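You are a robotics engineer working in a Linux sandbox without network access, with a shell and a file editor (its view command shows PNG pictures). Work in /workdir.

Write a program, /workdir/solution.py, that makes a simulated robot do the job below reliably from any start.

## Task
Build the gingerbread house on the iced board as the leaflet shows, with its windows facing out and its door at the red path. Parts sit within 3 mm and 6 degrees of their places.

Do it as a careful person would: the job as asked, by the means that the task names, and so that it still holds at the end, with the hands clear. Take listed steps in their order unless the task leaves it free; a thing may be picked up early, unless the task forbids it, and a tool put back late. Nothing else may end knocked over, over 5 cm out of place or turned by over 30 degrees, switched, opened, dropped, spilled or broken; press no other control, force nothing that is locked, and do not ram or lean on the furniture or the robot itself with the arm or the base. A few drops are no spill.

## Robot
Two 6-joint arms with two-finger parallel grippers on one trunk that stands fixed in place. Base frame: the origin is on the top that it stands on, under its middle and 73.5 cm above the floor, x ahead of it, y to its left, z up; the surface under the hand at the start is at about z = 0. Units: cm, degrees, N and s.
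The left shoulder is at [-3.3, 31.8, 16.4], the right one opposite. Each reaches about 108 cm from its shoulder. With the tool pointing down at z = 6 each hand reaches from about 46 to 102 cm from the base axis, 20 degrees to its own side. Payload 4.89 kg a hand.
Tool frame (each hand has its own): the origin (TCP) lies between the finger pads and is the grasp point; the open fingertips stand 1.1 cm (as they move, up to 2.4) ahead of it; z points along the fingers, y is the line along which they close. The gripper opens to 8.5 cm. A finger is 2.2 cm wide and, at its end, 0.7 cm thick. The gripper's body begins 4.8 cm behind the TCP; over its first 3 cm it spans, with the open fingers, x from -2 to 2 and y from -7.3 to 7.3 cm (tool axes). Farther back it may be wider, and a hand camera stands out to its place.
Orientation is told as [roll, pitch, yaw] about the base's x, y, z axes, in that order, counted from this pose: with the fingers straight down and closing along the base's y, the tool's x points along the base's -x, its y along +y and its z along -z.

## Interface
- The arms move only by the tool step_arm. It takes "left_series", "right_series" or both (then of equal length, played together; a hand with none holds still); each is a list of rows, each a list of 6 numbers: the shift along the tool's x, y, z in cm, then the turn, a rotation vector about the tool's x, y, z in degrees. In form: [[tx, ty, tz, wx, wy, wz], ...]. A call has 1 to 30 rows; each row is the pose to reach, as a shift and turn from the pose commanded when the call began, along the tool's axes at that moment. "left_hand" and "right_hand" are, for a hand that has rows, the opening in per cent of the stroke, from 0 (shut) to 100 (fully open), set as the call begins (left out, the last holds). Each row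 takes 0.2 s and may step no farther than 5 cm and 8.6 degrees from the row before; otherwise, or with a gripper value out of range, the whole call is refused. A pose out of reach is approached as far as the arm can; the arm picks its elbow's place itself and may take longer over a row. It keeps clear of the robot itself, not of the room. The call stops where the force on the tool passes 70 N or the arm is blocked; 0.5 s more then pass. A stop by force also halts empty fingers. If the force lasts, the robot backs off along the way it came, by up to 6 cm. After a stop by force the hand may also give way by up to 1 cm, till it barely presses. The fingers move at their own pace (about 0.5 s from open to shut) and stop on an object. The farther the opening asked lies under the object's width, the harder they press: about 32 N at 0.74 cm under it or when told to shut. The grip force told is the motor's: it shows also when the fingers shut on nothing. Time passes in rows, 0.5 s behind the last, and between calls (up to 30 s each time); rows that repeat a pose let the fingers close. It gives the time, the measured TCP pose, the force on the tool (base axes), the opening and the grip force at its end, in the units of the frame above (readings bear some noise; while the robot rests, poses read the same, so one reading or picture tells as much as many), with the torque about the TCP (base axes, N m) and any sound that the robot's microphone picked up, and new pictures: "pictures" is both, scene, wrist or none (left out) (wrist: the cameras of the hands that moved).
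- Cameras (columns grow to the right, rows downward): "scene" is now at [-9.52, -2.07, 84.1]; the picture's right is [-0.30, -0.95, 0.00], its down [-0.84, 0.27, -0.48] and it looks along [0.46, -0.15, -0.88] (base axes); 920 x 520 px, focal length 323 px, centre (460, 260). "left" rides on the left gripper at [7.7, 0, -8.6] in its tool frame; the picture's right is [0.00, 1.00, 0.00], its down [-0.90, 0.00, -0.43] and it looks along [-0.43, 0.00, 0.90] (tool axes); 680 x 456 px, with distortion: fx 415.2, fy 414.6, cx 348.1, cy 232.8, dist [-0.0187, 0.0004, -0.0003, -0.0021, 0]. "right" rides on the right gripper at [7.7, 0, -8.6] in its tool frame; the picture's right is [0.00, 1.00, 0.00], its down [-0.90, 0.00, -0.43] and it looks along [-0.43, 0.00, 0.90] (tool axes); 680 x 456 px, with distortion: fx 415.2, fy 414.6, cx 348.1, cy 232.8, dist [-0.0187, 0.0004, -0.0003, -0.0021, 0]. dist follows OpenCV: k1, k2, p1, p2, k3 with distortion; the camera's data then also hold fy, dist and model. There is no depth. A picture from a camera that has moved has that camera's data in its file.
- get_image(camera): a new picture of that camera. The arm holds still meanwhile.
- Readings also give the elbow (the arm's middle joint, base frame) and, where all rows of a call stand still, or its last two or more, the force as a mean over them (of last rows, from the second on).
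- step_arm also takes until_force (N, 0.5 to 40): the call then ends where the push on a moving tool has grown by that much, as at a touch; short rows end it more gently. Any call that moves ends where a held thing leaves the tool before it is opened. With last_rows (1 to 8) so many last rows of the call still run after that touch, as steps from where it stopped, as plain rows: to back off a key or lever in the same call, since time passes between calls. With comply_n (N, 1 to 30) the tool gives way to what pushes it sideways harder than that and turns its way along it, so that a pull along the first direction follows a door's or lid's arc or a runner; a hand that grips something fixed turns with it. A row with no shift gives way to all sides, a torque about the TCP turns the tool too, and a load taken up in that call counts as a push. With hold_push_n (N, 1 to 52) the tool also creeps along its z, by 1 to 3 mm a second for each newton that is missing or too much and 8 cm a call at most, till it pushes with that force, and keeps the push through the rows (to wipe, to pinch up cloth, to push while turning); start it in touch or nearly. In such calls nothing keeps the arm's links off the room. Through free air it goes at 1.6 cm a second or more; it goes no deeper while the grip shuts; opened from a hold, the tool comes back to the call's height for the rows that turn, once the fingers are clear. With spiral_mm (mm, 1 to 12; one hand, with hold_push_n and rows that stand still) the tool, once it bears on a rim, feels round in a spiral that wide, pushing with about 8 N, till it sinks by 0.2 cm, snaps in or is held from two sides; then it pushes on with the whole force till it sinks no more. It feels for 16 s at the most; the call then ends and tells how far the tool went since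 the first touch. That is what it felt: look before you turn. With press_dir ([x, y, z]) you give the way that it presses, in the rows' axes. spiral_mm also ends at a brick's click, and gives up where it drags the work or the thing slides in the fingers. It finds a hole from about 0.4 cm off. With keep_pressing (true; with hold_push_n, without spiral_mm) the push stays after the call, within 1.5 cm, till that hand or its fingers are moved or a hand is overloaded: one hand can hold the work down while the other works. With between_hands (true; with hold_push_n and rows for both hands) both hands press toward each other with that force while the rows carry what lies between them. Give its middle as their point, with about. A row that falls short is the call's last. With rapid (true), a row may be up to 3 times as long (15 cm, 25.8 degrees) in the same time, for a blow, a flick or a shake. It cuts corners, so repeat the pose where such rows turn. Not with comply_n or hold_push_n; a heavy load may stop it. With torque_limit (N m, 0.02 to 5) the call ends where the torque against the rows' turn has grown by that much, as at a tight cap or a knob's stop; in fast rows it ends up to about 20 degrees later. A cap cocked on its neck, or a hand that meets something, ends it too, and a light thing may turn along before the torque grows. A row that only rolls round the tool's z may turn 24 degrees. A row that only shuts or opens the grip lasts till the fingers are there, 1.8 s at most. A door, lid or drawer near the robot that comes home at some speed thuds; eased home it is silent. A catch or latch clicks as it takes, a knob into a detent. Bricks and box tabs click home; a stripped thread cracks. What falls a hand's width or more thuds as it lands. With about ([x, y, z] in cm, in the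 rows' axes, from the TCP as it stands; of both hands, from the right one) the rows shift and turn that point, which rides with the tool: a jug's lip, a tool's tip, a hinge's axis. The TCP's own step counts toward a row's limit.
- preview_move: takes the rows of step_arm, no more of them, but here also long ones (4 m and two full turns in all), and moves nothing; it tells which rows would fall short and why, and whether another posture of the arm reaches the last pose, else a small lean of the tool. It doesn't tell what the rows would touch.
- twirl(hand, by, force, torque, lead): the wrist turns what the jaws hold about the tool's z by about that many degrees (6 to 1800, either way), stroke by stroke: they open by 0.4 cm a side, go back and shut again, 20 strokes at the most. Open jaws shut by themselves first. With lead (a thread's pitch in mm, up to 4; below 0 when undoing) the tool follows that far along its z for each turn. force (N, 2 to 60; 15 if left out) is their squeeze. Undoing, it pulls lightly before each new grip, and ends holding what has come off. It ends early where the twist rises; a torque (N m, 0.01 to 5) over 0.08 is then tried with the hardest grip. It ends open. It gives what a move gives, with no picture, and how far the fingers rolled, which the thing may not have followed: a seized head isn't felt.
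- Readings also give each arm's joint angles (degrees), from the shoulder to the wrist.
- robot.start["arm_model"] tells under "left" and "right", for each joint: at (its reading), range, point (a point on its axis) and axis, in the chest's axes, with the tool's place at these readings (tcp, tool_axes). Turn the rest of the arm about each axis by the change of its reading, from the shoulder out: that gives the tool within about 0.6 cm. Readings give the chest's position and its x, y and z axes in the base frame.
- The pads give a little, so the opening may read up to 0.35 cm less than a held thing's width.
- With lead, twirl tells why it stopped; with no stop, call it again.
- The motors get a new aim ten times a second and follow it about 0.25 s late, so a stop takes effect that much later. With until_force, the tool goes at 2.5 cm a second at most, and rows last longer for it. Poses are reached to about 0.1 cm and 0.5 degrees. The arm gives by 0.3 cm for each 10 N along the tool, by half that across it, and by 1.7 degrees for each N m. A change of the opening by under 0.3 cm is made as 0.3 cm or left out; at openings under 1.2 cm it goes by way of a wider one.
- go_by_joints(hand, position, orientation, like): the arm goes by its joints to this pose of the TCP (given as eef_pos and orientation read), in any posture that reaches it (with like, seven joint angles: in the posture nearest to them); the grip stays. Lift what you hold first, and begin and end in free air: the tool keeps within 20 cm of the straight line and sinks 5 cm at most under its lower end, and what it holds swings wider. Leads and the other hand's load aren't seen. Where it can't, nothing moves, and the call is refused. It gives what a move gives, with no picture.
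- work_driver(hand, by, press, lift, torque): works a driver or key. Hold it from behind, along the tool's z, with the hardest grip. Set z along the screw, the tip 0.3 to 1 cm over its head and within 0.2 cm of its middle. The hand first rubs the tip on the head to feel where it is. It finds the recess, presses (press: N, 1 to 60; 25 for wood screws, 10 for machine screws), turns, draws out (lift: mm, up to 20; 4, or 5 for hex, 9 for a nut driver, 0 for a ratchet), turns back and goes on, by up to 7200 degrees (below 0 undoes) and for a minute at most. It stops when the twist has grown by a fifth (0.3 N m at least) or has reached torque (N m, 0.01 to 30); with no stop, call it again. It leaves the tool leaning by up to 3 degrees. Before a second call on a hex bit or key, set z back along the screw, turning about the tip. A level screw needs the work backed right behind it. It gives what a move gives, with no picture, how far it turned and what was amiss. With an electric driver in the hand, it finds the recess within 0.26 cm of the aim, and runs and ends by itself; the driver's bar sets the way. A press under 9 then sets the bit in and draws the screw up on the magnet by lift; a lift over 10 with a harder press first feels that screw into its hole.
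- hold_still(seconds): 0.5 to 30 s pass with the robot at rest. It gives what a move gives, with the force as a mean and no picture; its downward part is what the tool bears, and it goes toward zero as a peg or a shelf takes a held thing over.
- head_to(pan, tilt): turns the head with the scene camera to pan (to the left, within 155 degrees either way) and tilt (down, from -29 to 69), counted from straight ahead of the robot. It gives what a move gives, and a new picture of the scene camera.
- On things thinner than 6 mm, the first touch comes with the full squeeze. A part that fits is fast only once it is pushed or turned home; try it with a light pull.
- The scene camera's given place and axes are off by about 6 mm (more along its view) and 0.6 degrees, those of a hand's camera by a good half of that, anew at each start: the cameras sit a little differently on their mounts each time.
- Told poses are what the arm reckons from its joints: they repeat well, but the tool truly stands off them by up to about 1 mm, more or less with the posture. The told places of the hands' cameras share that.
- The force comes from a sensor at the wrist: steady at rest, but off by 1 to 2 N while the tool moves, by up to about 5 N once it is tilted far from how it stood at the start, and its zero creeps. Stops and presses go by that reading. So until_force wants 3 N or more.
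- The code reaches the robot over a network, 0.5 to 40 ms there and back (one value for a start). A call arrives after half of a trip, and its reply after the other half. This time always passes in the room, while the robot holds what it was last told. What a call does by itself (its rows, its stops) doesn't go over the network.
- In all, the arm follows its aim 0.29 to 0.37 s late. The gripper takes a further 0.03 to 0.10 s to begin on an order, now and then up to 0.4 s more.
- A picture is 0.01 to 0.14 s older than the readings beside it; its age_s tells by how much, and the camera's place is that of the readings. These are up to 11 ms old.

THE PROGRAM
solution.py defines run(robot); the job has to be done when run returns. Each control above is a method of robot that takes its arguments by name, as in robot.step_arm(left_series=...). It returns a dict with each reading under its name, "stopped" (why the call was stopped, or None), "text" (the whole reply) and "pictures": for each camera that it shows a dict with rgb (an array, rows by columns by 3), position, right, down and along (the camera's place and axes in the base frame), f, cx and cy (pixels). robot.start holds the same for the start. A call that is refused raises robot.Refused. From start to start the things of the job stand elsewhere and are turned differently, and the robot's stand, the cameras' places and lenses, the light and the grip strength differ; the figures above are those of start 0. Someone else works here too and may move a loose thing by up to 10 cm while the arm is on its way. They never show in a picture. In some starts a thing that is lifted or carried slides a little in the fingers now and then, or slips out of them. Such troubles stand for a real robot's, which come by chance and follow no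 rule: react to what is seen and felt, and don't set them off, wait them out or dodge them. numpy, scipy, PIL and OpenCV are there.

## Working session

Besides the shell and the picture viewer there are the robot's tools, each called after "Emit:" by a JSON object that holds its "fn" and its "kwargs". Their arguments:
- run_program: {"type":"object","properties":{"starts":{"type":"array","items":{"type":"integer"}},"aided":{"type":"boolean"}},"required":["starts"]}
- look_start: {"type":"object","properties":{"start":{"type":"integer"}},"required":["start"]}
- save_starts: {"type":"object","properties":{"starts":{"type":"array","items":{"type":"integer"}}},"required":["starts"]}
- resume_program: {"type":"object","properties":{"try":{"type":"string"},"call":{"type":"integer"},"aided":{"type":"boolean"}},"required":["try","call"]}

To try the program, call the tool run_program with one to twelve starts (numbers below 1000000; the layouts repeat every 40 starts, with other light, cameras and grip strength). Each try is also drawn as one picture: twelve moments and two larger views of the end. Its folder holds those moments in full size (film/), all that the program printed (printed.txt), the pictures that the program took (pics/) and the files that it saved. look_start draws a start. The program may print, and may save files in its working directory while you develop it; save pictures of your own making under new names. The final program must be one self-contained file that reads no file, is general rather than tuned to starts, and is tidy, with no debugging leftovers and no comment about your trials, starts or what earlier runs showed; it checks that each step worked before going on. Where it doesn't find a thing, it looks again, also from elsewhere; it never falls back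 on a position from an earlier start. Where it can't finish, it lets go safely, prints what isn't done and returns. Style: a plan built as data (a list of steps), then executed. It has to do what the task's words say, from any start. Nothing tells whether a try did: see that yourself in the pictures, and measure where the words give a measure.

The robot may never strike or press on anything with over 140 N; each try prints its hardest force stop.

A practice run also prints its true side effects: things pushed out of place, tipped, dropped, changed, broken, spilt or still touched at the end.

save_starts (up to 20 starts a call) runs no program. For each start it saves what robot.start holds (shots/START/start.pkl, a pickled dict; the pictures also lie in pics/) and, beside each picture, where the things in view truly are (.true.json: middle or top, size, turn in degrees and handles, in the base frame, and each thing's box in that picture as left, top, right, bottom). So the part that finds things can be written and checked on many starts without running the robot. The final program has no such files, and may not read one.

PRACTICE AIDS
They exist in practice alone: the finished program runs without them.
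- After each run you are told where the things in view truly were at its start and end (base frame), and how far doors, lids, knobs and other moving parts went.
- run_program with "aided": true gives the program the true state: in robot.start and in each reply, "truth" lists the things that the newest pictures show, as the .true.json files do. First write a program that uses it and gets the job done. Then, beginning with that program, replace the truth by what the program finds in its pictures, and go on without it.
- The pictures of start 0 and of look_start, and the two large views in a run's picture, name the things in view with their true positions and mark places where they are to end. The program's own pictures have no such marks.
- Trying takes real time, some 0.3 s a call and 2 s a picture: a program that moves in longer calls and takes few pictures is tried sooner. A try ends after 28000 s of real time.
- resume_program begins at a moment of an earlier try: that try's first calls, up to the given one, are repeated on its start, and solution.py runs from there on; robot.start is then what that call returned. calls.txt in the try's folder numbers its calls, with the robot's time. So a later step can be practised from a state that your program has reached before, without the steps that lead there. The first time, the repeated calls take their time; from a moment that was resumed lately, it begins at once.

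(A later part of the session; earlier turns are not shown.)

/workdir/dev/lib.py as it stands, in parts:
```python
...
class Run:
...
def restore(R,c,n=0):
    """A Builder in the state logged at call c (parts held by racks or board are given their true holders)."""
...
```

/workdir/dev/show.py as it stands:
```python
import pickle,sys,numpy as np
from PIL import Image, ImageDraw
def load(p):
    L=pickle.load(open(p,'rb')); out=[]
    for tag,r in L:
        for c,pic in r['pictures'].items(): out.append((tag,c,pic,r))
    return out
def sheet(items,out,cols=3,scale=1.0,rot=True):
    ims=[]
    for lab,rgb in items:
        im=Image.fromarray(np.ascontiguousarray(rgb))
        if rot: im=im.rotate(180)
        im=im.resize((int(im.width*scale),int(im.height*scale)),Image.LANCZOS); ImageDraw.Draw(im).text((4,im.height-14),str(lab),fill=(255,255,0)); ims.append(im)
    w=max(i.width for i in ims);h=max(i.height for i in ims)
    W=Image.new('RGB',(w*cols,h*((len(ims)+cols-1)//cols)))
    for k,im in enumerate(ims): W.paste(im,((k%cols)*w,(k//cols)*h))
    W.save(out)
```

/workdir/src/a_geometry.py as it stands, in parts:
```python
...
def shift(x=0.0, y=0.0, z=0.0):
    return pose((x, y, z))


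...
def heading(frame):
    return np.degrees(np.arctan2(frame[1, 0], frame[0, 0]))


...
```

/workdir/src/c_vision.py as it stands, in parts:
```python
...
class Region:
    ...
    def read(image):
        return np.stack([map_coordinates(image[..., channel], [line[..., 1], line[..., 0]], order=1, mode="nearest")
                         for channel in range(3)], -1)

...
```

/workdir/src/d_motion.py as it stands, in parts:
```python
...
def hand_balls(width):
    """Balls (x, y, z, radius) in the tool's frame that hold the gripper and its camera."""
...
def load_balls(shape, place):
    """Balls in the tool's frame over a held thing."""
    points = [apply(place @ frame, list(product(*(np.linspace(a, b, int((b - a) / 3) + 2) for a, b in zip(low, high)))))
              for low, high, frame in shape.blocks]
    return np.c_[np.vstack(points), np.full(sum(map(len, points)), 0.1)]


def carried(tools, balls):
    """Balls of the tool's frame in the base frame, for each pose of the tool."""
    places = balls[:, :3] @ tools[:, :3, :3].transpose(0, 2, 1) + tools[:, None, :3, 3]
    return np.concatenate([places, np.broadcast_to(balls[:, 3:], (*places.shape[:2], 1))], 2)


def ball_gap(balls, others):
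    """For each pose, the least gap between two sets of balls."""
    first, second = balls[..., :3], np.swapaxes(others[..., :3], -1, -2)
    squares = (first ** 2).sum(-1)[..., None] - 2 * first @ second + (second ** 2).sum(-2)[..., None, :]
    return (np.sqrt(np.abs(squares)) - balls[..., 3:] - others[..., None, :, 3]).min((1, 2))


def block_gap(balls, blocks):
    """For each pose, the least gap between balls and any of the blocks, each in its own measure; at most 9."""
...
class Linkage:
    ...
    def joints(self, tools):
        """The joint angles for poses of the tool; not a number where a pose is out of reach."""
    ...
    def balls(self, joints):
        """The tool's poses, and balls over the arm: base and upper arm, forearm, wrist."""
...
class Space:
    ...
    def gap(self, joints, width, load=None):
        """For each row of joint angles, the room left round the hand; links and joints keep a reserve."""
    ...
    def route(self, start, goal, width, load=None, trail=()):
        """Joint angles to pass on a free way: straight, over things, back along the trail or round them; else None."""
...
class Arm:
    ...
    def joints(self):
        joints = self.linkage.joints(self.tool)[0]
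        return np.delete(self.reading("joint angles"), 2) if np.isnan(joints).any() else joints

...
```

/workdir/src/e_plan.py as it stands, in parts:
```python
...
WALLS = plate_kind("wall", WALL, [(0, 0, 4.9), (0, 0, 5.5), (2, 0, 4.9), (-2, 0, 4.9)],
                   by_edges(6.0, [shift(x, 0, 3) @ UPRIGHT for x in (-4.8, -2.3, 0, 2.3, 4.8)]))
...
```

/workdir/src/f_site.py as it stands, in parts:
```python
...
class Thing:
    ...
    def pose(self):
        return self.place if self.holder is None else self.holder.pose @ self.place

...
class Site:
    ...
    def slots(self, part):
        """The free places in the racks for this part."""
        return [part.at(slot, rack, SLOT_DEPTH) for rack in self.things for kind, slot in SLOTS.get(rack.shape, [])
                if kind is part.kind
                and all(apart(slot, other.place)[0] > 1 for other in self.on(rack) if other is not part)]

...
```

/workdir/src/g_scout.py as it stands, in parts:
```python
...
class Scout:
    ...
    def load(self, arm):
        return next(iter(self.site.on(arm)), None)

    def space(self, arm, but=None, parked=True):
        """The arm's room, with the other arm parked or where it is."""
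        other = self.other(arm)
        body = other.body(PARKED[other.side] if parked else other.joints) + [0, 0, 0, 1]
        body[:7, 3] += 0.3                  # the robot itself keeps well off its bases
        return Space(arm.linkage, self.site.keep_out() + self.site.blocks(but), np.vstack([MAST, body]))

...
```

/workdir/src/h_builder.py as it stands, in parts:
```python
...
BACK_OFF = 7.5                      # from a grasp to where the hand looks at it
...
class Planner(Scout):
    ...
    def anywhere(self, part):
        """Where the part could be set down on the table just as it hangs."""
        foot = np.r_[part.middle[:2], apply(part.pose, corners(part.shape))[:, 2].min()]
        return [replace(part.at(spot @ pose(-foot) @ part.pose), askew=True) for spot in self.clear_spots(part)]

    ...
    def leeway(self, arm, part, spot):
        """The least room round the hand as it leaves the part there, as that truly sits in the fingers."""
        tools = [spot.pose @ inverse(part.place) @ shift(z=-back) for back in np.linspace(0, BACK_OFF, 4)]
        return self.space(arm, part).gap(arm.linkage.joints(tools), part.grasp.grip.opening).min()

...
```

```bash
cd /workdir && cat > /tmp/t42.py <<'E'
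exec(open('/workdir/dev/lib.py').read())
R=Run('036_start42')
for c in (106,107,108,109,110):
    e=R.L[c]; print(c,e['stack'],e['side'],e['args'], e['state']['left_eef_pos'], e['state']['right_eef_pos'], e['state']['left_joint angles'], e['state']['right_joint angles'], e['state']['stopped'])
b=restore(R,108)
L,Rr=b.arms
part=b.load(L); print(part.pose)
print('left joints',L.joints,'right',Rr.joints)
sp=b.space(Rr,None,parked=False)
print('gap right now',sp.gap(Rr.joints,Rr.width))
print('gap left now',b.space(L,part,parked=False).gap(L.joints,L.width,load_balls(part.shape,part.place)))
print('gap left parked', b.space(L,part).gap(L.joints,L.width,load_balls(part.shape,part.place)))
print([ (t.pose[:3,3].round(1)) for t in b.site.things])
print(b.site.slots(part))
for s in b.site.slots(part): 
    part.grasp=WALLS.rescues[0]
    print(b.leeway(L,part,s))
for s in b.anywhere(part)[:30]: print(s.pose[:3,3], b.leeway(L,part,s))
E
python /tmp/t42.py; grep -n "choose" runs/036_start42/trace.txt | tail -1
```

```text
106 ['do', 'take'] left {'pictures': 'none'} [14.48, 11.55, 5.31] [-28.16, -68.77, 40.9] [55.8, -7.9, 0.0, 145.5, 136.0, 97.9, -79.2] [-159.8, -9.7, 0.0, 89.6, 79.6, 90.1, 0.0] None
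107 ['do'] left {'pictures': 'wrist'} [35.28, -34.45, 9.22] [-28.17, -68.77, 40.9] [55.2, 43.0, 0.0, 93.3, 180.4, 75.3, -119.4] [-159.8, -9.7, 0.0, 89.6, 79.6, 90.1, 0.1] None
108 ['do', 'take'] right {'right_hand': 30.660377358490564, 'pictures': 'none'} [35.28, -34.44, 9.23] [-28.17, -68.77, 40.9] [55.2, 43.0, 0.0, 93.4, 180.4, 75.3, -119.4] [-159.8, -9.7, 0.0, 89.6, 79.6, 90.1, 0.1] None
109 [] None {'pan': -25, 'tilt': 58} [35.28, -34.44, 9.23] [-28.17, -68.77, 40.9] [55.2, 43.0, 0.0, 93.4, 180.4, 75.3, -119.4] [-159.8, -9.7, 0.0, 89.6, 79.6, 90.1, 0.1] None
110 [] None {'pan': -35, 'tilt': 58} [35.28, -34.44, 9.23] [-28.16, -68.77, 40.9] [55.2, 43.0, 0.0, 93.3, 180.4, 75.3, -119.4] [-159.8, -9.7, 0.0, 89.6, 79.6, 90.1, 0.1] None
[[  0.996  -0.031  -0.083  38.139]
 [ -0.037   0.699  -0.714 -33.869]
 [  0.08    0.714   0.695   5.842]
 [  0.      0.      0.      1.   ]]
left joints [  55.212   42.99    93.377  180.396   75.24  -119.452] right [-159.846   -9.706   89.612   79.606   90.1      0.054]
gap right now [2.685]
gap left now [3.519]
gap left parked [3.519]
[array([37.5, 11.4,  0. ]), array([ 38.1, -33.9,   5.8]), array([34.5, 11.4,  0.4]), array([40.5, 11.4,  0.4]), array([46.5, 11.4,  0.4]), array([ 35.3, -19.1,  -0. ]), array([ 18.8, -15.6,  -0. ]), array([ 20.9, -38.7,  -0. ]), array([ 16.8, -26.9,  -0. ]), array([28.6, -2.5, -0. ]), array([ 63.6, -11.3,   0. ]), array([ 48.6, -35.6,  -0. ]), array([ 48.6, -35.6,   0.4]), array([ 48.6, -28.8,   0.4]), array([ 54.4, -37.9,   1.1])]
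[Thing(shape=Shape(solids=[<__main__.Prism object at 0x7fc7cbdeb620>, <__main__.Prism object at 0x7fc7cb6d2ad0>, <__main__.Prism object at 0x7fc7cb6d2c10>, <__main__.Prism object at 0x7fc7cb7550f0>, <__main__.Prism object at 0x7fc7cb754fc0>, <__main__.Prism object at 0x7fc7cb6f5250>], key='brown', spot=(0, 0, 3), area=(5, 150), blocks=[(array([-5.8, -0.3,  0. ]), array([5.8, 0.3, 6. ]), array([[1., 0., 0., 0.],
       [0., 1., 0., 0.],
       [0., 0., 1., 0.],
       [0., 0., 0., 1.]]))], period=360), place=array([[ 1. ,  0. ,  0. ,  0. ],
       [ 0. ,  1. ,  0. , -9. ],
       [ 0. ,  0. ,  1. ,  0.4],
       [ 0. ,  0. ,  0. ,  1. ]]), holder=Thing(shape=Shape(solids=[<__main__.Prism object at 0x7fc7cb2dcb90>, <__main__.Prism object at 0x7fc7cb2dcc30>], key='brown wood', spot=(0, 0, 2), area=(15, inf), blocks=[(array([ -6.6, -10.5,   0. ]), array([ 6.6, 10.5,  1.6]), array([[1., 0., 0., 0.],
       [0., 1., 0., 0.],
       [0., 0., 1., 0.],
       [0., 0., 0., 1.]]))], period=360), place=array([[-0.001,  1.   , -0.002, 37.478],
       [-1.   , -0.001,  0.004, 11.415],
       [ 0.004,  0.002,  1.   ,  0.023],
       [ 0.   ,  0.   ,  0.   ,  1.   ]]), holder=None, kind=None, depth=0.0, askew=False, pictures=[], lost=False, step=None, grasp=None), kind=Kind(name='wall', shape=Shape(solids=[<__main__.Prism object at 0x7fc7cbdeb620>, <__main__.Prism object at 0x7fc7cb6d2ad0>, <__main__.Prism object at 0x7fc7cb6d2c10>, <__main__.Prism object at 0x7fc7cb7550f0>, <__main__.Prism object at 0x7fc7cb754fc0>, <__main__.Prism object at 0x7fc7cb6f5250>], key='brown', spot=(0, 0, 3), area=(5, 150), blocks=[(array([-5.8, -0.3,  0. ]), array([5.8, 0.3, 6. ]), array([[1., 0., 0., 0.],
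       [0., 1., 0., 0.],
       [0., 0., 1., 0.],
       [0., 0., 0., 1.]]))], period=360), grasps=[Grasp(grip=Grip(width=0.6, squeezes=(0.14, 0.18), hold=3.0, flat=True, blind=True), place=array([[-1.  ,  0.  ,  0.  ,  0.  ],
       [ 0.  ,  1.  ,  0.  ,  0.  ],
       [ 0.  ,  0.  , -1.  ,  6.25],
       [ 0.  ,  0.  ,  0.  ,  1.  ]]), cost=0.0), Grasp(grip=Grip(width=0.6, squeezes=(0.14, 0.18), hold=3.0, flat=True, blind=True), place=array([[-0.966,  0.   , -0.259,  0.349],
       [ 0.   ,  1.   ,  0.   ,  0.   ],
       [ 0.259,  0.   , -0.966,  6.204],
       [ 0.   ,  0.   ,  0.   ,  1.   ]]), cost=1.0), Grasp(grip=Grip(width=0.6, squeezes=(0.14, 0.18), hold=3.0, flat=True, blind=True), place=array([[-0.966,  0.   ,  0.259, -0.349],
       [ 0.   ,  1.   ,  0.   ,  0.   ],
       [-0.259,  0.   , -0.966,  6.204],
       [ 0.   ,  0.   ,  0.   ,  1.   ]]), cost=1.0), Grasp(grip=Grip(width=0.6, squeezes=(0.14, 0.18), hold=3.0, flat=True, blind=True), place=array([[-0.866,  0.   , -0.5  ,  0.675],
       [ 0.   ,  1.   ,  0.   ,  0.   ],
       [ 0.5  ,  0.   , -0.866,  6.069],
       [ 0.   ,  0.   ,  0.   ,  1.   ]]), cost=2.0), Grasp(grip=Grip(width=0.6, squeezes=(0.14, 0.18), hold=3.0, flat=True, blind=True), place=array([[-0.866,  0.   ,  0.5  , -0.675],
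       [ 0.   ,  1.   ,  0.   ,  0.   ],
       [-0.5  ,  0.   , -0.866,  6.069],
       [ 0.   ,  0.   ,  0.   ,  1.   ]]), cost=2.0), Grasp(grip=Grip(width=0.6, squeezes=(0.14, 0.18), hold=3.0, flat=True, blind=True), place=array([[-0.707,  0.   , -0.707,  0.955],
       [ 0.   ,  1.   ,  0.   ,  0.   ],
       [ 0.707,  0.   , -0.707,  5.855],
       [ 0.   ,  0.   ,  0.   ,  1.   ]]), cost=3.0), Grasp(grip=Grip(width=0.6, squeezes=(0.14, 0.18), hold=3.0, flat=True, blind=True), place=array([[-0.707,  0.   ,  0.707, -0.955],
       [ 0.   ,  1.   ,  0.   ,  0.   ],
       [-0.707,  0.   , -0.707,  5.855],
       [ 0.   ,  0.   ,  0.   ,  1.   ]]), cost=3.0), Grasp(grip=Grip(width=0.6, squeezes=(0.14, 0.18), hold=3.0, flat=True, blind=True), place=array([[ 1.  , -0.  ,  0.  ,  0.  ],
       [-0.  , -1.  ,  0.  ,  0.  ],
       [ 0.  ,  0.  , -1.  ,  6.25],
       [ 0.  ,  0.  ,  0.  ,  1.  ]]), cost=0.0), Grasp(grip=Grip(width=0.6, squeezes=(0.14, 0.18), hold=3.0, flat=True, blind=True), place=array([[ 0.966, -0.   ,  0.259, -0.349],
       [-0.   , -1.   , -0.   ,  0.   ],
       [ 0.259,  0.   , -0.966,  6.204],
       [ 0.   ,  0.   ,  0.   ,  1.   ]]), cost=1.0), Grasp(grip=Grip(width=0.6, squeezes=(0.14, 0.18), hold=3.0, flat=True, blind=True), place=array([[ 0.966, -0.   , -0.259,  0.349],
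       [-0.   , -1.   ,  0.   , -0.   ],
       [-0.259,  0.   , -0.966,  6.204],
       [ 0.   ,  0.   ,  0.   ,  1.   ]]), cost=1.0), Grasp(grip=Grip(width=0.6, squeezes=(0.14, 0.18), hold=3.0, flat=True, blind=True), place=array([[ 0.866, -0.   ,  0.5  , -0.675],
       [-0.   , -1.   , -0.   ,  0.   ],
       [ 0.5  ,  0.   , -0.866,  6.069],
       [ 0.   ,  0.   ,  0.   ,  1.   ]]), cost=2.0), Grasp(grip=Grip(width=0.6, squeezes=(0.14, 0.18), hold=3.0, flat=True, blind=True), place=array([[ 0.866, -0.   , -0.5  ,  0.675],
       [-0.   , -1.   ,  0.   , -0.   ],
       [-0.5  ,  0.   , -0.866,  6.069],
       [ 0.   ,  0.   ,  0.   ,  1.   ]]), cost=2.0), Grasp(grip=Grip(width=0.6, squeezes=(0.14, 0.18), hold=3.0, flat=True, blind=True), place=array([[ 0.707, -0.   ,  0.707, -0.955],
       [-0.   , -1.   , -0.   ,  0.   ],
       [ 0.707,  0.   , -0.707,  5.855],
       [ 0.   ,  0.   ,  0.   ,  1.   ]]), cost=3.0), Grasp(grip=Grip(width=0.6, squeezes=(0.14, 0.18), hold=3.0, flat=True, blind=True), place=array([[ 0.707, -0.   , -0.707,  0.955],
       [-0.   , -1.   ,  0.   , -0.   ],
       [-0.707,  0.   , -0.707,  5.855],
       [ 0.   ,  0.   ,  0.   ,  1.   ]]), cost=3.0), Grasp(grip=Grip(width=0.6, squeezes=(0.14, 0.18), hold=3.0, flat=True, blind=True), place=array([[-1.  ,  0.  ,  0.  ,  0.  ],
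       [ 0.  ,  1.  ,  0.  ,  0.  ],
       [ 0.  ,  0.  , -1.  ,  6.85],
       [ 0.  ,  0.  ,  0.  ,  1.  ]]), cost=0.4), Grasp(grip=Grip(width=0.6, squeezes=(0.14, 0.18), hold=3.0, flat=True, blind=True), place=array([[-0.966,  0.   , -0.259,  0.349],
       [ 0.   ,  1.   ,  0.   ,  0.   ],
       [ 0.259,  0.   , -0.966,  6.804],
       [ 0.   ,  0.   ,  0.   ,  1.   ]]), cost=1.4), Grasp(grip=Grip(width=0.6, squeezes=(0.14, 0.18), hold=3.0, flat=True, blind=True), place=array([[-0.966,  0.   ,  0.259, -0.349],
       [ 0.   ,  1.   ,  0.   ,  0.   ],
       [-0.259,  0.   , -0.966,  6.804],
       [ 0.   ,  0.   ,  0.   ,  1.   ]]), cost=1.4), Grasp(grip=Grip(width=0.6, squeezes=(0.14, 0.18), hold=3.0, flat=True, blind=True), place=array([[-0.866,  0.   , -0.5  ,  0.675],
       [ 0.   ,  1.   ,  0.   ,  0.   ],
       [ 0.5  ,  0.   , -0.866,  6.669],
       [ 0.   ,  0.   ,  0.   ,  1.   ]]), cost=2.4), Grasp(grip=Grip(width=0.6, squeezes=(0.14, 0.18), hold=3.0, flat=True, blind=True), place=array([[-0.866,  0.   ,  0.5  , -0.675],
       [ 0.   ,  1.   ,  0.   ,  0.   ],
       [-0.5  ,  0.   , -0.866,  6.669],
       [ 0.   ,  0.   ,  0.   ,  1.   ]]), cost=2.4), Grasp(grip=Grip(width=0.6, squeezes=(0.14, 0.18), hold=3.0, flat=True, blind=True), place=array([[-0.707,  0.   , -0.707,  0.955],
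       [ 0.   ,  1.   ,  0.   ,  0.   ],
       [ 0.707,  0.   , -0.707,  6.455],
       [ 0.   ,  0.   ,  0.   ,  1.   ]]), cost=3.4), Grasp(grip=Grip(width=0.6, squeezes=(0.14, 0.18), hold=3.0, flat=True, blind=True), place=array([[-0.707,  0.   ,  0.707, -0.955],
       [ 0.   ,  1.   ,  0.   ,  0.   ],
       [-0.707,  0.   , -0.707,  6.455],
       [ 0.   ,  0.   ,  0.   ,  1.   ]]), cost=3.4), Grasp(grip=Grip(width=0.6, squeezes=(0.14, 0.18), hold=3.0, flat=True, blind=True), place=array([[ 1.  , -0.  ,  0.  ,  0.  ],
       [-0.  , -1.  ,  0.  ,  0.  ],
       [ 0.  ,  0.  , -1.  ,  6.85],
       [ 0.  ,  0.  ,  0.  ,  1.  ]]), cost=0.4), Grasp(grip=Grip(width=0.6, squeezes=(0.14, 0.18), hold=3.0, flat=True, blind=True), place=array([[ 0.966, -0.   ,  0.259, -0.349],
       [-0.   , -1.   , -0.   ,  0.   ],
       [ 0.259,  0.   , -0.966,  6.804],
       [ 0.   ,  0.   ,  0.   ,  1.   ]]), cost=1.4), Grasp(grip=Grip(width=0.6, squeezes=(0.14, 0.18), hold=3.0, flat=True, blind=True), place=array([[ 0.966, -0.   , -0.259,  0.349],
       [-0.   , -1.   ,  0.   , -0.   ],
       [-0.259,  0.   , -0.966,  6.804],
       [ 0.   ,  0.   ,  0.   ,  1.   ]]), cost=1.4), Grasp(grip=Grip(width=0.6, squeezes=(0.14, 0.18), hold=3.0, flat=True, blind=True), place=array([[ 0.866, -0.   ,  0.5  , -0.675],
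       [-0.   , -1.   , -0.   ,  0.   ],
       [ 0.5  ,  0.   , -0.866,  6.669],
       [ 0.   ,  0.   ,  0.   ,  1.   ]]), cost=2.4), Grasp(grip=Grip(width=0.6, squeezes=(0.14, 0.18), hold=3.0, flat=True, blind=True), place=array([[ 0.866, -0.   , -0.5  ,  0.675],
       [-0.   , -1.   ,  0.   , -0.   ],
       [-0.5  ,  0.   , -0.866,  6.669],
       [ 0.   ,  0.   ,  0.   ,  1.   ]]), cost=2.4), Grasp(grip=Grip(width=0.6, squeezes=(0.14, 0.18), hold=3.0, flat=True, blind=True), place=array([[ 0.707, -0.   ,  0.707, -0.955],
       [-0.   , -1.   , -0.   ,  0.   ],
       [ 0.707,  0.   , -0.707,  6.455],
       [ 0.   ,  0.   ,  0.   ,  1.   ]]), cost=3.4), Grasp(grip=Grip(width=0.6, squeezes=(0.14, 0.18), hold=3.0, flat=True, blind=True), place=array([[ 0.707, -0.   , -0.707,  0.955],
       [-0.   , -1.   ,  0.   , -0.   ],
       [-0.707,  0.   , -0.707,  6.455],
       [ 0.   ,  0.   ,  0.   ,  1.   ]]), cost=3.4), Grasp(grip=Grip(width=0.6, squeezes=(0.14, 0.18), hold=3.0, flat=True, blind=True), place=array([[-1.  ,  0.  ,  0.  ,  2.  ],
       [ 0.  ,  1.  ,  0.  ,  0.  ],
       [ 0.  ,  0.  , -1.  ,  6.25],
       [ 0.  ,  0.  ,  0.  ,  1.  ]]), cost=0.8), Grasp(grip=Grip(width=0.6, squeezes=(0.14, 0.18), hold=3.0, flat=True, blind=True), place=array([[-0.966,  0.   , -0.259,  2.349],
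       [ 0.   ,  1.   ,  0.   ,  0.   ],
       [ 0.259,  0.   , -0.966,  6.204],
       [ 0.   ,  0.   ,  0.   ,  1.   ]]), cost=1.8), Grasp(grip=Grip(width=0.6, squeezes=(0.14, 0.18), hold=3.0, flat=True, blind=True), place=array([[-0.966,  0.   ,  0.259,  1.651],
       [ 0.   ,  1.   ,  0.   ,  0.   ],
       [-0.259,  0.   , -0.966,  6.204],
       [ 0.   ,  0.   ,  0.   ,  1.   ]]), cost=1.8), Grasp(grip=Grip(width=0.6, squeezes=(0.14, 0.18), hold=3.0, flat=True, blind=True), place=array([[-0.866,  0.   , -0.5  ,  2.675],
       [ 0.   ,  1.   ,  0.   ,  0.   ],
       [ 0.5  ,  0.   , -0.866,  6.069],
       [ 0.   ,  0.   ,  0.   ,  1.   ]]), cost=2.8), Grasp(grip=Grip(width=0.6, squeezes=(0.14, 0.18), hold=3.0, flat=True, blind=True), place=array([[-0.866,  0.   ,  0.5  ,  1.325],
       [ 0.   ,  1.   ,  0.   ,  0.   ],
       [-0.5  ,  0.   , -0.866,  6.069],
       [ 0.   ,  0.   ,  0.   ,  1.   ]]), cost=2.8), Grasp(grip=Grip(width=0.6, squeezes=(0.14, 0.18), hold=3.0, flat=True, blind=True), place=array([[-0.707,  0.   , -0.707,  2.955],
       [ 0.   ,  1.   ,  0.   ,  0.   ],
       [ 0.707,  0.   , -0.707,  5.855],
       [ 0.   ,  0.   ,  0.   ,  1.   ]]), cost=3.8), Grasp(grip=Grip(width=0.6, squeezes=(0.14, 0.18), hold=3.0, flat=True, blind=True), place=array([[-0.707,  0.   ,  0.707,  1.045],
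       [ 0.   ,  1.   ,  0.   ,  0.   ],
       [-0.707,  0.   , -0.707,  5.855],
       [ 0.   ,  0.   ,  0.   ,  1.   ]]), cost=3.8), Grasp(grip=Grip(width=0.6, squeezes=(0.14, 0.18), hold=3.0, flat=True, blind=True), place=array([[ 1.  , -0.  ,  0.  ,  2.  ],
       [-0.  , -1.  ,  0.  ,  0.  ],
       [ 0.  ,  0.  , -1.  ,  6.25],
       [ 0.  ,  0.  ,  0.  ,  1.  ]]), cost=0.8), Grasp(grip=Grip(width=0.6, squeezes=(0.14, 0.18), hold=3.0, flat=True, blind=True), place=array([[ 0.966, -0.   ,  0.259,  1.651],
       [-0.   , -1.   , -0.   ,  0.   ],
       [ 0.259,  0.   , -0.966,  6.204],
       [ 0.   ,  0.   ,  0.   ,  1.   ]]), cost=1.8), Grasp(grip=Grip(width=0.6, squeezes=(0.14, 0.18), hold=3.0, flat=True, blind=True), place=array([[ 0.966, -0.   , -0.259,  2.349],
       [-0.   , -1.   ,  0.   , -0.   ],
       [-0.259,  0.   , -0.966,  6.204],
       [ 0.   ,  0.   ,  0.   ,  1.   ]]), cost=1.8), Grasp(grip=Grip(width=0.6, squeezes=(0.14, 0.18), hold=3.0, flat=True, blind=True), place=array([[ 0.866, -0.   ,  0.5  ,  1.325],
       [-0.   , -1.   , -0.   ,  0.   ],
       [ 0.5  ,  0.   , -0.866,  6.069],
       [ 0.   ,  0.   ,  0.   ,  1.   ]]), cost=2.8), Grasp(grip=Grip(width=0.6, squeezes=(0.14, 0.18), hold=3.0, flat=True, blind=True), place=array([[ 0.866, -0.   , -0.5  ,  2.675],
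       [-0.   , -1.   ,  0.   , -0.   ],
       [-0.5  ,  0.   , -0.866,  6.069],
       [ 0.   ,  0.   ,  0.   ,  1.   ]]), cost=2.8), Grasp(grip=Grip(width=0.6, squeezes=(0.14, 0.18), hold=3.0, flat=True, blind=True), place=array([[ 0.707, -0.   ,  0.707,  1.045],
       [-0.   , -1.   , -0.   ,  0.   ],
       [ 0.707,  0.   , -0.707,  5.855],
       [ 0.   ,  0.   ,  0.   ,  1.   ]]), cost=3.8), Grasp(grip=Grip(width=0.6, squeezes=(0.14, 0.18), hold=3.0, flat=True, blind=True), place=array([[ 0.707, -0.   , -0.707,  2.955],
       [-0.   , -1.   ,  0.   , -0.   ],
       [-0.707,  0.   , -0.707,  5.855],
       [ 0.   ,  0.   ,  0.   ,  1.   ]]), cost=3.8), Grasp(grip=Grip(width=0.6, squeezes=(0.14, 0.18), hold=3.0, flat=True, blind=True), place=array([[-1.  ,  0.  ,  0.  , -2.  ],
       [ 0.  ,  1.  ,  0.  ,  0.  ],
       [ 0.  ,  0.  , -1.  ,  6.25],
       [ 0.  ,  0.  ,  0.  ,  1.  ]]), cost=1.2000000000000002), Grasp(grip=Grip(width=0.6, squeezes=(0.14, 0.18), hold=3.0, flat=True, blind=True), place=array([[-0.966,  0.   , -0.259, -1.651],
< truncated lines 160-1083 >
...0.55, 0.7), hold=6, flat=True, blind=False), place=array([[-0.961, -0.   , -0.276,  5.358],
       [-0.276,  0.   ,  0.961, -1.947],
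       [-0.   ,  1.   , -0.   ,  3.   ],
       [ 0.   ,  0.   ,  0.   ,  1.   ]]), cost=np.float64(8.0)), Grasp(grip=Grip(width=6.0, squeezes=(0.25, 0.4, 0.55, 0.7), hold=6, flat=True, blind=False), place=array([[-0.961, -0.   , -0.276,  5.165],
       [-0.276,  0.   ,  0.961, -1.275],
       [-0.   ,  1.   , -0.   ,  3.   ],
       [ 0.   ,  0.   ,  0.   ,  1.   ]]), cost=np.float64(6.6)), Grasp(grip=Grip(width=6.0, squeezes=(0.25, 0.4, 0.55, 0.7), hold=6, flat=True, blind=False), place=array([[-0.961, -0.   ,  0.276,  4.2  ],
       [ 0.276,  0.   ,  0.961, -2.092],
       [-0.   ,  1.   , -0.   ,  3.   ],
       [ 0.   ,  0.   ,  0.   ,  1.   ]]), cost=np.float64(8.3)), Grasp(grip=Grip(width=6.0, squeezes=(0.25, 0.4, 0.55, 0.7), hold=6, flat=True, blind=False), place=array([[-0.961, -0.   ,  0.276,  4.242],
       [ 0.276,  0.   ,  0.961, -1.947],
       [-0.   ,  1.   , -0.   ,  3.   ],
       [ 0.   ,  0.   ,  0.   ,  1.   ]]), cost=np.float64(8.0)), Grasp(grip=Grip(width=6.0, squeezes=(0.25, 0.4, 0.55, 0.7), hold=6, flat=True, blind=False), place=array([[-0.961, -0.   ,  0.276,  4.435],
       [ 0.276,  0.   ,  0.961, -1.275],
       [-0.   ,  1.   , -0.   ,  3.   ],
       [ 0.   ,  0.   ,  0.   ,  1.   ]]), cost=np.float64(6.6)), Grasp(grip=Grip(width=0.6, squeezes=(0.14, 0.18), hold=3.0, flat=True, blind=True), place=array([[ 1.  ,  0.  ,  0.  ,  0.  ],
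       [ 0.  , -1.  , -0.  ,  0.  ],
       [ 0.  ,  0.  , -1.  ,  6.75],
       [ 0.  ,  0.  ,  0.  ,  1.  ]]), cost=1), Grasp(grip=Grip(width=0.6, squeezes=(0.14, 0.18), hold=3.0, flat=True, blind=True), place=array([[-1.  , -0.  ,  0.  ,  0.  ],
       [-0.  ,  1.  , -0.  ,  0.  ],
       [ 0.  , -0.  , -1.  ,  6.75],
       [ 0.  ,  0.  ,  0.  ,  1.  ]]), cost=1), Grasp(grip=Grip(width=0.6, squeezes=(0.14, 0.18), hold=3.0, flat=True, blind=True), place=array([[ 0.866, -0.   ,  0.5  , -1.934],
       [ 0.   , -1.   , -0.   ,  0.   ],
       [ 0.5  ,  0.   , -0.866,  6.35 ],
       [ 0.   ,  0.   ,  0.   ,  1.   ]]), cost=1), Grasp(grip=Grip(width=0.6, squeezes=(0.14, 0.18), hold=3.0, flat=True, blind=True), place=array([[-0.866, -0.   ,  0.5  , -1.934],
       [-0.   ,  1.   , -0.   ,  0.   ],
       [-0.5  , -0.   , -0.866,  6.35 ],
       [ 0.   ,  0.   ,  0.   ,  1.   ]]), cost=1), Grasp(grip=Grip(width=0.6, squeezes=(0.14, 0.18), hold=3.0, flat=True, blind=True), place=array([[ 0.866, -0.   ,  0.5  , -5.655],
       [ 0.   , -1.   , -0.   ,  0.   ],
       [ 0.5  ,  0.   , -0.866,  6.195],
       [ 0.   ,  0.   ,  0.   ,  1.   ]]), cost=1), Grasp(grip=Grip(width=0.6, squeezes=(0.14, 0.18), hold=3.0, flat=True, blind=True), place=array([[-0.866, -0.   ,  0.5  , -5.655],
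       [-0.   ,  1.   , -0.   ,  0.   ],
       [-0.5  , -0.   , -0.866,  6.195],
       [ 0.   ,  0.   ,  0.   ,  1.   ]]), cost=1), Grasp(grip=Grip(width=0.6, squeezes=(0.14, 0.18), hold=3.0, flat=True, blind=True), place=array([[ 0.866, -0.   ,  0.5  ,  1.877],
       [ 0.   , -1.   , -0.   ,  0.   ],
       [ 0.5  ,  0.   , -0.866,  6.35 ],
       [ 0.   ,  0.   ,  0.   ,  1.   ]]), cost=1), Grasp(grip=Grip(width=0.6, squeezes=(0.14, 0.18), hold=3.0, flat=True, blind=True), place=array([[-0.866, -0.   ,  0.5  ,  1.877],
       [-0.   ,  1.   , -0.   ,  0.   ],
       [-0.5  , -0.   , -0.866,  6.35 ],
       [ 0.   ,  0.   ,  0.   ,  1.   ]]), cost=1), Grasp(grip=Grip(width=0.6, squeezes=(0.14, 0.18), hold=3.0, flat=True, blind=True), place=array([[ 0.5  , -0.   ,  0.866, -6.15 ],
       [ 0.   , -1.   , -0.   ,  0.   ],
       [ 0.866,  0.   , -0.5  ,  2.74 ],
       [ 0.   ,  0.   ,  0.   ,  1.   ]]), cost=1), Grasp(grip=Grip(width=0.6, squeezes=(0.14, 0.18), hold=3.0, flat=True, blind=True), place=array([[-0.5  , -0.   ,  0.866, -6.15 ],
       [-0.   ,  1.   , -0.   ,  0.   ],
       [-0.866, -0.   , -0.5  ,  2.74 ],
       [ 0.   ,  0.   ,  0.   ,  1.   ]]), cost=1), Grasp(grip=Grip(width=0.6, squeezes=(0.14, 0.18), hold=3.0, flat=True, blind=True), place=array([[ 0.  , -0.  ,  1.  , -6.55],
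       [ 0.  , -1.  , -0.  ,  0.  ],
       [ 1.  ,  0.  , -0.  ,  3.  ],
       [ 0.  ,  0.  ,  0.  ,  1.  ]]), cost=1), Grasp(grip=Grip(width=0.6, squeezes=(0.14, 0.18), hold=3.0, flat=True, blind=True), place=array([[-0.  ,  0.  ,  1.  , -6.55],
       [-0.  ,  1.  , -0.  ,  0.  ],
       [-1.  , -0.  , -0.  ,  3.  ],
       [ 0.  ,  0.  ,  0.  ,  1.  ]]), cost=1), Grasp(grip=Grip(width=0.6, squeezes=(0.14, 0.18), hold=3.0, flat=True, blind=True), place=array([[-0.5  , -0.   ,  0.866, -4.946],
       [ 0.   , -1.   , -0.   ,  0.   ],
       [ 0.866,  0.   ,  0.5  ,  0.145],
       [ 0.   ,  0.   ,  0.   ,  1.   ]]), cost=1), Grasp(grip=Grip(width=0.6, squeezes=(0.14, 0.18), hold=3.0, flat=True, blind=True), place=array([[ 0.5  ,  0.   ,  0.866, -4.946],
       [-0.   ,  1.   , -0.   ,  0.   ],
       [-0.866, -0.   ,  0.5  ,  0.145],
       [ 0.   ,  0.   ,  0.   ,  1.   ]]), cost=1), Grasp(grip=Grip(width=0.6, squeezes=(0.14, 0.18), hold=3.0, flat=True, blind=True), place=array([[-0.5  , -0.   ,  0.866, -6.15 ],
       [ 0.   , -1.   , -0.   ,  0.   ],
       [ 0.866,  0.   ,  0.5  ,  3.26 ],
       [ 0.   ,  0.   ,  0.   ,  1.   ]]), cost=1), Grasp(grip=Grip(width=0.6, squeezes=(0.14, 0.18), hold=3.0, flat=True, blind=True), place=array([[ 0.5  ,  0.   ,  0.866, -6.15 ],
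       [-0.   ,  1.   , -0.   ,  0.   ],
       [-0.866, -0.   ,  0.5  ,  3.26 ],
       [ 0.   ,  0.   ,  0.   ,  1.   ]]), cost=1), Grasp(grip=Grip(width=0.6, squeezes=(0.14, 0.18), hold=3.0, flat=True, blind=True), place=array([[-0.866, -0.   ,  0.5  , -1.934],
       [ 0.   , -1.   , -0.   ,  0.   ],
       [ 0.5  ,  0.   ,  0.866, -0.35 ],
       [ 0.   ,  0.   ,  0.   ,  1.   ]]), cost=1), Grasp(grip=Grip(width=0.6, squeezes=(0.14, 0.18), hold=3.0, flat=True, blind=True), place=array([[ 0.866,  0.   ,  0.5  , -1.934],
       [-0.   ,  1.   , -0.   ,  0.   ],
       [-0.5  , -0.   ,  0.866, -0.35 ],
       [ 0.   ,  0.   ,  0.   ,  1.   ]]), cost=1), Grasp(grip=Grip(width=0.6, squeezes=(0.14, 0.18), hold=3.0, flat=True, blind=True), place=array([[-0.866, -0.   ,  0.5  ,  1.877],
       [ 0.   , -1.   , -0.   ,  0.   ],
       [ 0.5  ,  0.   ,  0.866, -0.35 ],
       [ 0.   ,  0.   ,  0.   ,  1.   ]]), cost=1), Grasp(grip=Grip(width=0.6, squeezes=(0.14, 0.18), hold=3.0, flat=True, blind=True), place=array([[ 0.866,  0.   ,  0.5  ,  1.877],
       [-0.   ,  1.   , -0.   ,  0.   ],
       [-0.5  , -0.   ,  0.866, -0.35 ],
       [ 0.   ,  0.   ,  0.   ,  1.   ]]), cost=1), Grasp(grip=Grip(width=0.6, squeezes=(0.14, 0.18), hold=3.0, flat=True, blind=True), place=array([[-0.866, -0.   ,  0.5  , -5.655],
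       [ 0.   , -1.   , -0.   ,  0.   ],
       [ 0.5  ,  0.   ,  0.866, -0.195],
       [ 0.   ,  0.   ,  0.   ,  1.   ]]), cost=1), Grasp(grip=Grip(width=0.6, squeezes=(0.14, 0.18), hold=3.0, flat=True, blind=True), place=array([[ 0.866,  0.   ,  0.5  , -5.655],
       [-0.   ,  1.   , -0.   ,  0.   ],
       [-0.5  , -0.   ,  0.866, -0.195],
       [ 0.   ,  0.   ,  0.   ,  1.   ]]), cost=1), Grasp(grip=Grip(width=0.6, squeezes=(0.14, 0.18), hold=3.0, flat=True, blind=True), place=array([[-1.  , -0.  ,  0.  , -0.  ],
       [ 0.  , -1.  ,  0.  ,  0.  ],
       [ 0.  ,  0.  ,  1.  , -0.75],
       [ 0.  ,  0.  ,  0.  ,  1.  ]]), cost=1), Grasp(grip=Grip(width=0.6, squeezes=(0.14, 0.18), hold=3.0, flat=True, blind=True), place=array([[ 1.  ,  0.  ,  0.  , -0.  ],
       [-0.  ,  1.  ,  0.  ,  0.  ],
       [-0.  , -0.  ,  1.  , -0.75],
       [ 0.  ,  0.  ,  0.  ,  1.  ]]), cost=1), Grasp(grip=Grip(width=0.6, squeezes=(0.14, 0.18), hold=3.0, flat=True, blind=True), place=array([[-1.  , -0.  ,  0.  ,  3.3 ],
       [ 0.  , -1.  ,  0.  ,  0.  ],
       [ 0.  ,  0.  ,  1.  , -0.75],
       [ 0.  ,  0.  ,  0.  ,  1.  ]]), cost=1), Grasp(grip=Grip(width=0.6, squeezes=(0.14, 0.18), hold=3.0, flat=True, blind=True), place=array([[ 1.  ,  0.  ,  0.  ,  3.3 ],
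       [-0.  ,  1.  ,  0.  ,  0.  ],
       [-0.  , -0.  ,  1.  , -0.75],
       [ 0.  ,  0.  ,  0.  ,  1.  ]]), cost=1), Grasp(grip=Grip(width=0.6, squeezes=(0.14, 0.18), hold=3.0, flat=True, blind=True), place=array([[-1.  , -0.  ,  0.  , -3.3 ],
       [ 0.  , -1.  ,  0.  ,  0.  ],
       [ 0.  ,  0.  ,  1.  , -0.75],
       [ 0.  ,  0.  ,  0.  ,  1.  ]]), cost=1), Grasp(grip=Grip(width=0.6, squeezes=(0.14, 0.18), hold=3.0, flat=True, blind=True), place=array([[ 1.  ,  0.  ,  0.  , -3.3 ],
       [-0.  ,  1.  ,  0.  ,  0.  ],
       [-0.  , -0.  ,  1.  , -0.75],
       [ 0.  ,  0.  ,  0.  ,  1.  ]]), cost=1), Grasp(grip=Grip(width=0.6, squeezes=(0.14, 0.18), hold=3.0, flat=True, blind=True), place=array([[-0.866,  0.   , -0.5  ,  1.934],
       [-0.   , -1.   , -0.   ,  0.   ],
       [-0.5  ,  0.   ,  0.866, -0.35 ],
       [ 0.   ,  0.   ,  0.   ,  1.   ]]), cost=1), Grasp(grip=Grip(width=0.6, squeezes=(0.14, 0.18), hold=3.0, flat=True, blind=True), place=array([[ 0.866,  0.   , -0.5  ,  1.934],
       [-0.   ,  1.   , -0.   ,  0.   ],
       [ 0.5  ,  0.   ,  0.866, -0.35 ],
       [ 0.   ,  0.   ,  0.   ,  1.   ]]), cost=1), Grasp(grip=Grip(width=0.6, squeezes=(0.14, 0.18), hold=3.0, flat=True, blind=True), place=array([[-0.866,  0.   , -0.5  ,  5.655],
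       [-0.   , -1.   , -0.   ,  0.   ],
       [-0.5  ,  0.   ,  0.866, -0.195],
       [ 0.   ,  0.   ,  0.   ,  1.   ]]), cost=1), Grasp(grip=Grip(width=0.6, squeezes=(0.14, 0.18), hold=3.0, flat=True, blind=True), place=array([[ 0.866,  0.   , -0.5  ,  5.655],
       [-0.   ,  1.   , -0.   ,  0.   ],
       [ 0.5  ,  0.   ,  0.866, -0.195],
       [ 0.   ,  0.   ,  0.   ,  1.   ]]), cost=1), Grasp(grip=Grip(width=0.6, squeezes=(0.14, 0.18), hold=3.0, flat=True, blind=True), place=array([[-0.866,  0.   , -0.5  , -1.877],
       [-0.   , -1.   , -0.   ,  0.   ],
       [-0.5  ,  0.   ,  0.866, -0.35 ],
       [ 0.   ,  0.   ,  0.   ,  1.   ]]), cost=1), Grasp(grip=Grip(width=0.6, squeezes=(0.14, 0.18), hold=3.0, flat=True, blind=True), place=array([[ 0.866,  0.   , -0.5  , -1.877],
       [-0.   ,  1.   , -0.   ,  0.   ],
       [ 0.5  ,  0.   ,  0.866, -0.35 ],
       [ 0.   ,  0.   ,  0.   ,  1.   ]]), cost=1), Grasp(grip=Grip(width=0.6, squeezes=(0.14, 0.18), hold=3.0, flat=True, blind=True), place=array([[-0.5  ,  0.   , -0.866,  4.946],
       [-0.   , -1.   , -0.   ,  0.   ],
       [-0.866,  0.   ,  0.5  ,  0.145],
       [ 0.   ,  0.   ,  0.   ,  1.   ]]), cost=1), Grasp(grip=Grip(width=0.6, squeezes=(0.14, 0.18), hold=3.0, flat=True, blind=True), place=array([[ 0.5  ,  0.   , -0.866,  4.946],
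       [-0.   ,  1.   , -0.   ,  0.   ],
       [ 0.866,  0.   ,  0.5  ,  0.145],
       [ 0.   ,  0.   ,  0.   ,  1.   ]]), cost=1), Grasp(grip=Grip(width=0.6, squeezes=(0.14, 0.18), hold=3.0, flat=True, blind=True), place=array([[-0.5  ,  0.   , -0.866,  6.15 ],
       [-0.   , -1.   , -0.   ,  0.   ],
       [-0.866,  0.   ,  0.5  ,  3.26 ],
       [ 0.   ,  0.   ,  0.   ,  1.   ]]), cost=1), Grasp(grip=Grip(width=0.6, squeezes=(0.14, 0.18), hold=3.0, flat=True, blind=True), place=array([[ 0.5  ,  0.   , -0.866,  6.15 ],
       [-0.   ,  1.   , -0.   ,  0.   ],
       [ 0.866,  0.   ,  0.5  ,  3.26 ],
       [ 0.   ,  0.   ,  0.   ,  1.   ]]), cost=1), Grasp(grip=Grip(width=0.6, squeezes=(0.14, 0.18), hold=3.0, flat=True, blind=True), place=array([[-0.  ,  0.  , -1.  ,  6.55],
       [-0.  , -1.  , -0.  ,  0.  ],
       [-1.  ,  0.  ,  0.  ,  3.  ],
       [ 0.  ,  0.  ,  0.  ,  1.  ]]), cost=1), Grasp(grip=Grip(width=0.6, squeezes=(0.14, 0.18), hold=3.0, flat=True, blind=True), place=array([[ 0.  , -0.  , -1.  ,  6.55],
       [-0.  ,  1.  , -0.  ,  0.  ],
       [ 1.  ,  0.  ,  0.  ,  3.  ],
       [ 0.  ,  0.  ,  0.  ,  1.  ]]), cost=1), Grasp(grip=Grip(width=0.6, squeezes=(0.14, 0.18), hold=3.0, flat=True, blind=True), place=array([[ 0.5  ,  0.   , -0.866,  6.15 ],
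       [-0.   , -1.   , -0.   ,  0.   ],
       [-0.866,  0.   , -0.5  ,  2.74 ],
       [ 0.   ,  0.   ,  0.   ,  1.   ]]), cost=1), Grasp(grip=Grip(width=0.6, squeezes=(0.14, 0.18), hold=3.0, flat=True, blind=True), place=array([[-0.5  , -0.   , -0.866,  6.15 ],
       [-0.   ,  1.   , -0.   ,  0.   ],
       [ 0.866,  0.   , -0.5  ,  2.74 ],
       [ 0.   ,  0.   ,  0.   ,  1.   ]]), cost=1), Grasp(grip=Grip(width=0.6, squeezes=(0.14, 0.18), hold=3.0, flat=True, blind=True), place=array([[ 0.866,  0.   , -0.5  ,  1.934],
       [-0.   , -1.   , -0.   ,  0.   ],
       [-0.5  ,  0.   , -0.866,  6.35 ],
       [ 0.   ,  0.   ,  0.   ,  1.   ]]), cost=1), Grasp(grip=Grip(width=0.6, squeezes=(0.14, 0.18), hold=3.0, flat=True, blind=True), place=array([[-0.866, -0.   , -0.5  ,  1.934],
       [-0.   ,  1.   , -0.   ,  0.   ],
       [ 0.5  , -0.   , -0.866,  6.35 ],
       [ 0.   ,  0.   ,  0.   ,  1.   ]]), cost=1), Grasp(grip=Grip(width=0.6, squeezes=(0.14, 0.18), hold=3.0, flat=True, blind=True), place=array([[ 0.866,  0.   , -0.5  , -1.877],
       [-0.   , -1.   , -0.   ,  0.   ],
       [-0.5  ,  0.   , -0.866,  6.35 ],
       [ 0.   ,  0.   ,  0.   ,  1.   ]]), cost=1), Grasp(grip=Grip(width=0.6, squeezes=(0.14, 0.18), hold=3.0, flat=True, blind=True), place=array([[-0.866, -0.   , -0.5  , -1.877],
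       [-0.   ,  1.   , -0.   ,  0.   ],
       [ 0.5  , -0.   , -0.866,  6.35 ],
       [ 0.   ,  0.   ,  0.   ,  1.   ]]), cost=1), Grasp(grip=Grip(width=0.6, squeezes=(0.14, 0.18), hold=3.0, flat=True, blind=True), place=array([[ 0.866,  0.   , -0.5  ,  5.655],
       [-0.   , -1.   , -0.   ,  0.   ],
       [-0.5  ,  0.   , -0.866,  6.195],
       [ 0.   ,  0.   ,  0.   ,  1.   ]]), cost=1), Grasp(grip=Grip(width=0.6, squeezes=(0.14, 0.18), hold=3.0, flat=True, blind=True), place=array([[-0.866, -0.   , -0.5  ,  5.655],
       [-0.   ,  1.   , -0.   ,  0.   ],
       [ 0.5  , -0.   , -0.866,  6.195],
       [ 0.   ,  0.   ,  0.   ,  1.   ]]), cost=1)], rest=None), depth=1.2, askew=False, pictures=[], lost=False, step=None, grasp=None)]
-16.00488799123284
[17.99  10.957  0.681] -99.0
[16.402 10.506  0.681] -1.8202621131787395
[15.599  9.064  0.681] -6.571844745752454
[16.05   7.477  0.681] -0.4763879981715742
[17.492  6.673  0.681] -0.4763879981716346
[19.079  7.125  0.681] -0.4763879981715671
[19.883  8.566  0.681] -0.4763879981716683
[19.431 10.154  0.681] -0.8696643140984311
[15.01  16.967  0.681] -99.0
[13.422 16.516  0.681] -4.384981571289484
[12.619 15.074  0.681] -0.4763879981715404
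[13.07  13.487  0.681] -2.9510257066314534
[14.512 12.683  0.681] -0.47638799817155286
[16.099 13.135  0.681] -0.47638799817158484
[16.903 14.576  0.681] -0.4763879981715706
[16.451 16.164  0.681] -6.206419948381353
141:  [94 313s] choose left wall -> (Move(3.83 left wall <14.10,15.55,0.22 h44.5 t88.4> grasp6.0<-2.58,2.01,3.00 h8.0 t90.0> to wall<38.26,-33.86,5.91 h-2.1 t45.9>) Move(0.00 right wall <14.10,15.55,0.22 h44.5 t88.4> grasp0.6<2.35,0.00,6.20 h180.0 t15.0> to wall<35.42,-22.68,1.39 h1.2 t0.0>)) cpu3.5
```

```bash
cd /workdir && cat > /tmp/t42.py <<'E'
exec(open('/workdir/dev/lib.py').read())
R=Run('036_start42')
b=restore(R,108)
L,Rr=b.arms
part=b.load(L)
gs=[g for g in WALLS.grasps if abs(g.place[0,3]-2.35)<.02 and abs(g.place[2,3]-6.2)<.02 and abs(abs(heading(g.place))-180)<1]
g=gs[0]
tool=part.pose@g.place@shift(z=-BACK_OFF)
j=Rr.linkage.joints(tool)[0]; print(j, tool[:3,3])
sp=b.space(Rr,None,parked=False)
print('gap goal',sp.gap(j,2.6), 'parked',b.space(Rr,part).gap(j,2.6))
tools,up,fore,wr=Rr.linkage.balls(j); hand=carried(tools,hand_balls(2.6)); links=np.hstack([up[:,10:],fore,wr])
print(block_gap(hand,sp.blocks),block_gap(links,sp.blocks)-1, ball_gap(np.hstack([up[:,5:],fore,wr,hand]),sp.rest)-1.4, ball_gap(np.hstack([wr,hand]),up[:,:15])-2.3, ball_gap(hand,fore)-2.3, 2*(np.hypot(*(wr[:,7,:2]-Rr.linkage.shoulder[:2]).T)-15.5))
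t=time.time(); w=sp.route(Rr.joints,j,2.6); print(w is not None,time.time()-t)
for h in (2,4,6,9,12,16,20,25,30):
    jj=Rr.linkage.joints(shift(z=h)@tool)[0]; print(h,jj,sp.gap(jj,2.6))
E
python /tmp/t42.py
```

```text
[-42.952   0.528 120.159  79.468  66.997 -57.81 ] [ 41.297 -43.631  15.538]
gap goal [2.833] parked [8.]
[5.093] [8.] [2.833] [16.846] [8.311] [56.456]
False 5.425356388092041
2 [-42.952  -0.971 118.307  76.118  66.997 -57.81 ] [2.833]
4 [-42.952  -2.287 116.334  72.828  66.997 -57.81 ] [2.833]
6 [-42.952  -3.425 114.242  69.599  66.997 -57.81 ] [2.833]
9 [-42.952  -4.811 110.891  64.861  66.997 -57.81 ] [2.833]
12 [-42.952  -5.829 107.288  60.24   66.997 -57.81 ] [2.833]
16 [-42.952  -6.649 102.096  54.229  66.997 -57.81 ] [2.833]
20 [-42.952  -6.888  96.45   48.344  66.997 -57.81 ] [2.833]
25 [-42.952  -6.408  88.699  41.072  66.997 -57.81 ] [2.833]
30 [-42.952  -5.074  80.053  33.761  66.997 -57.81 ] [2.833]
```

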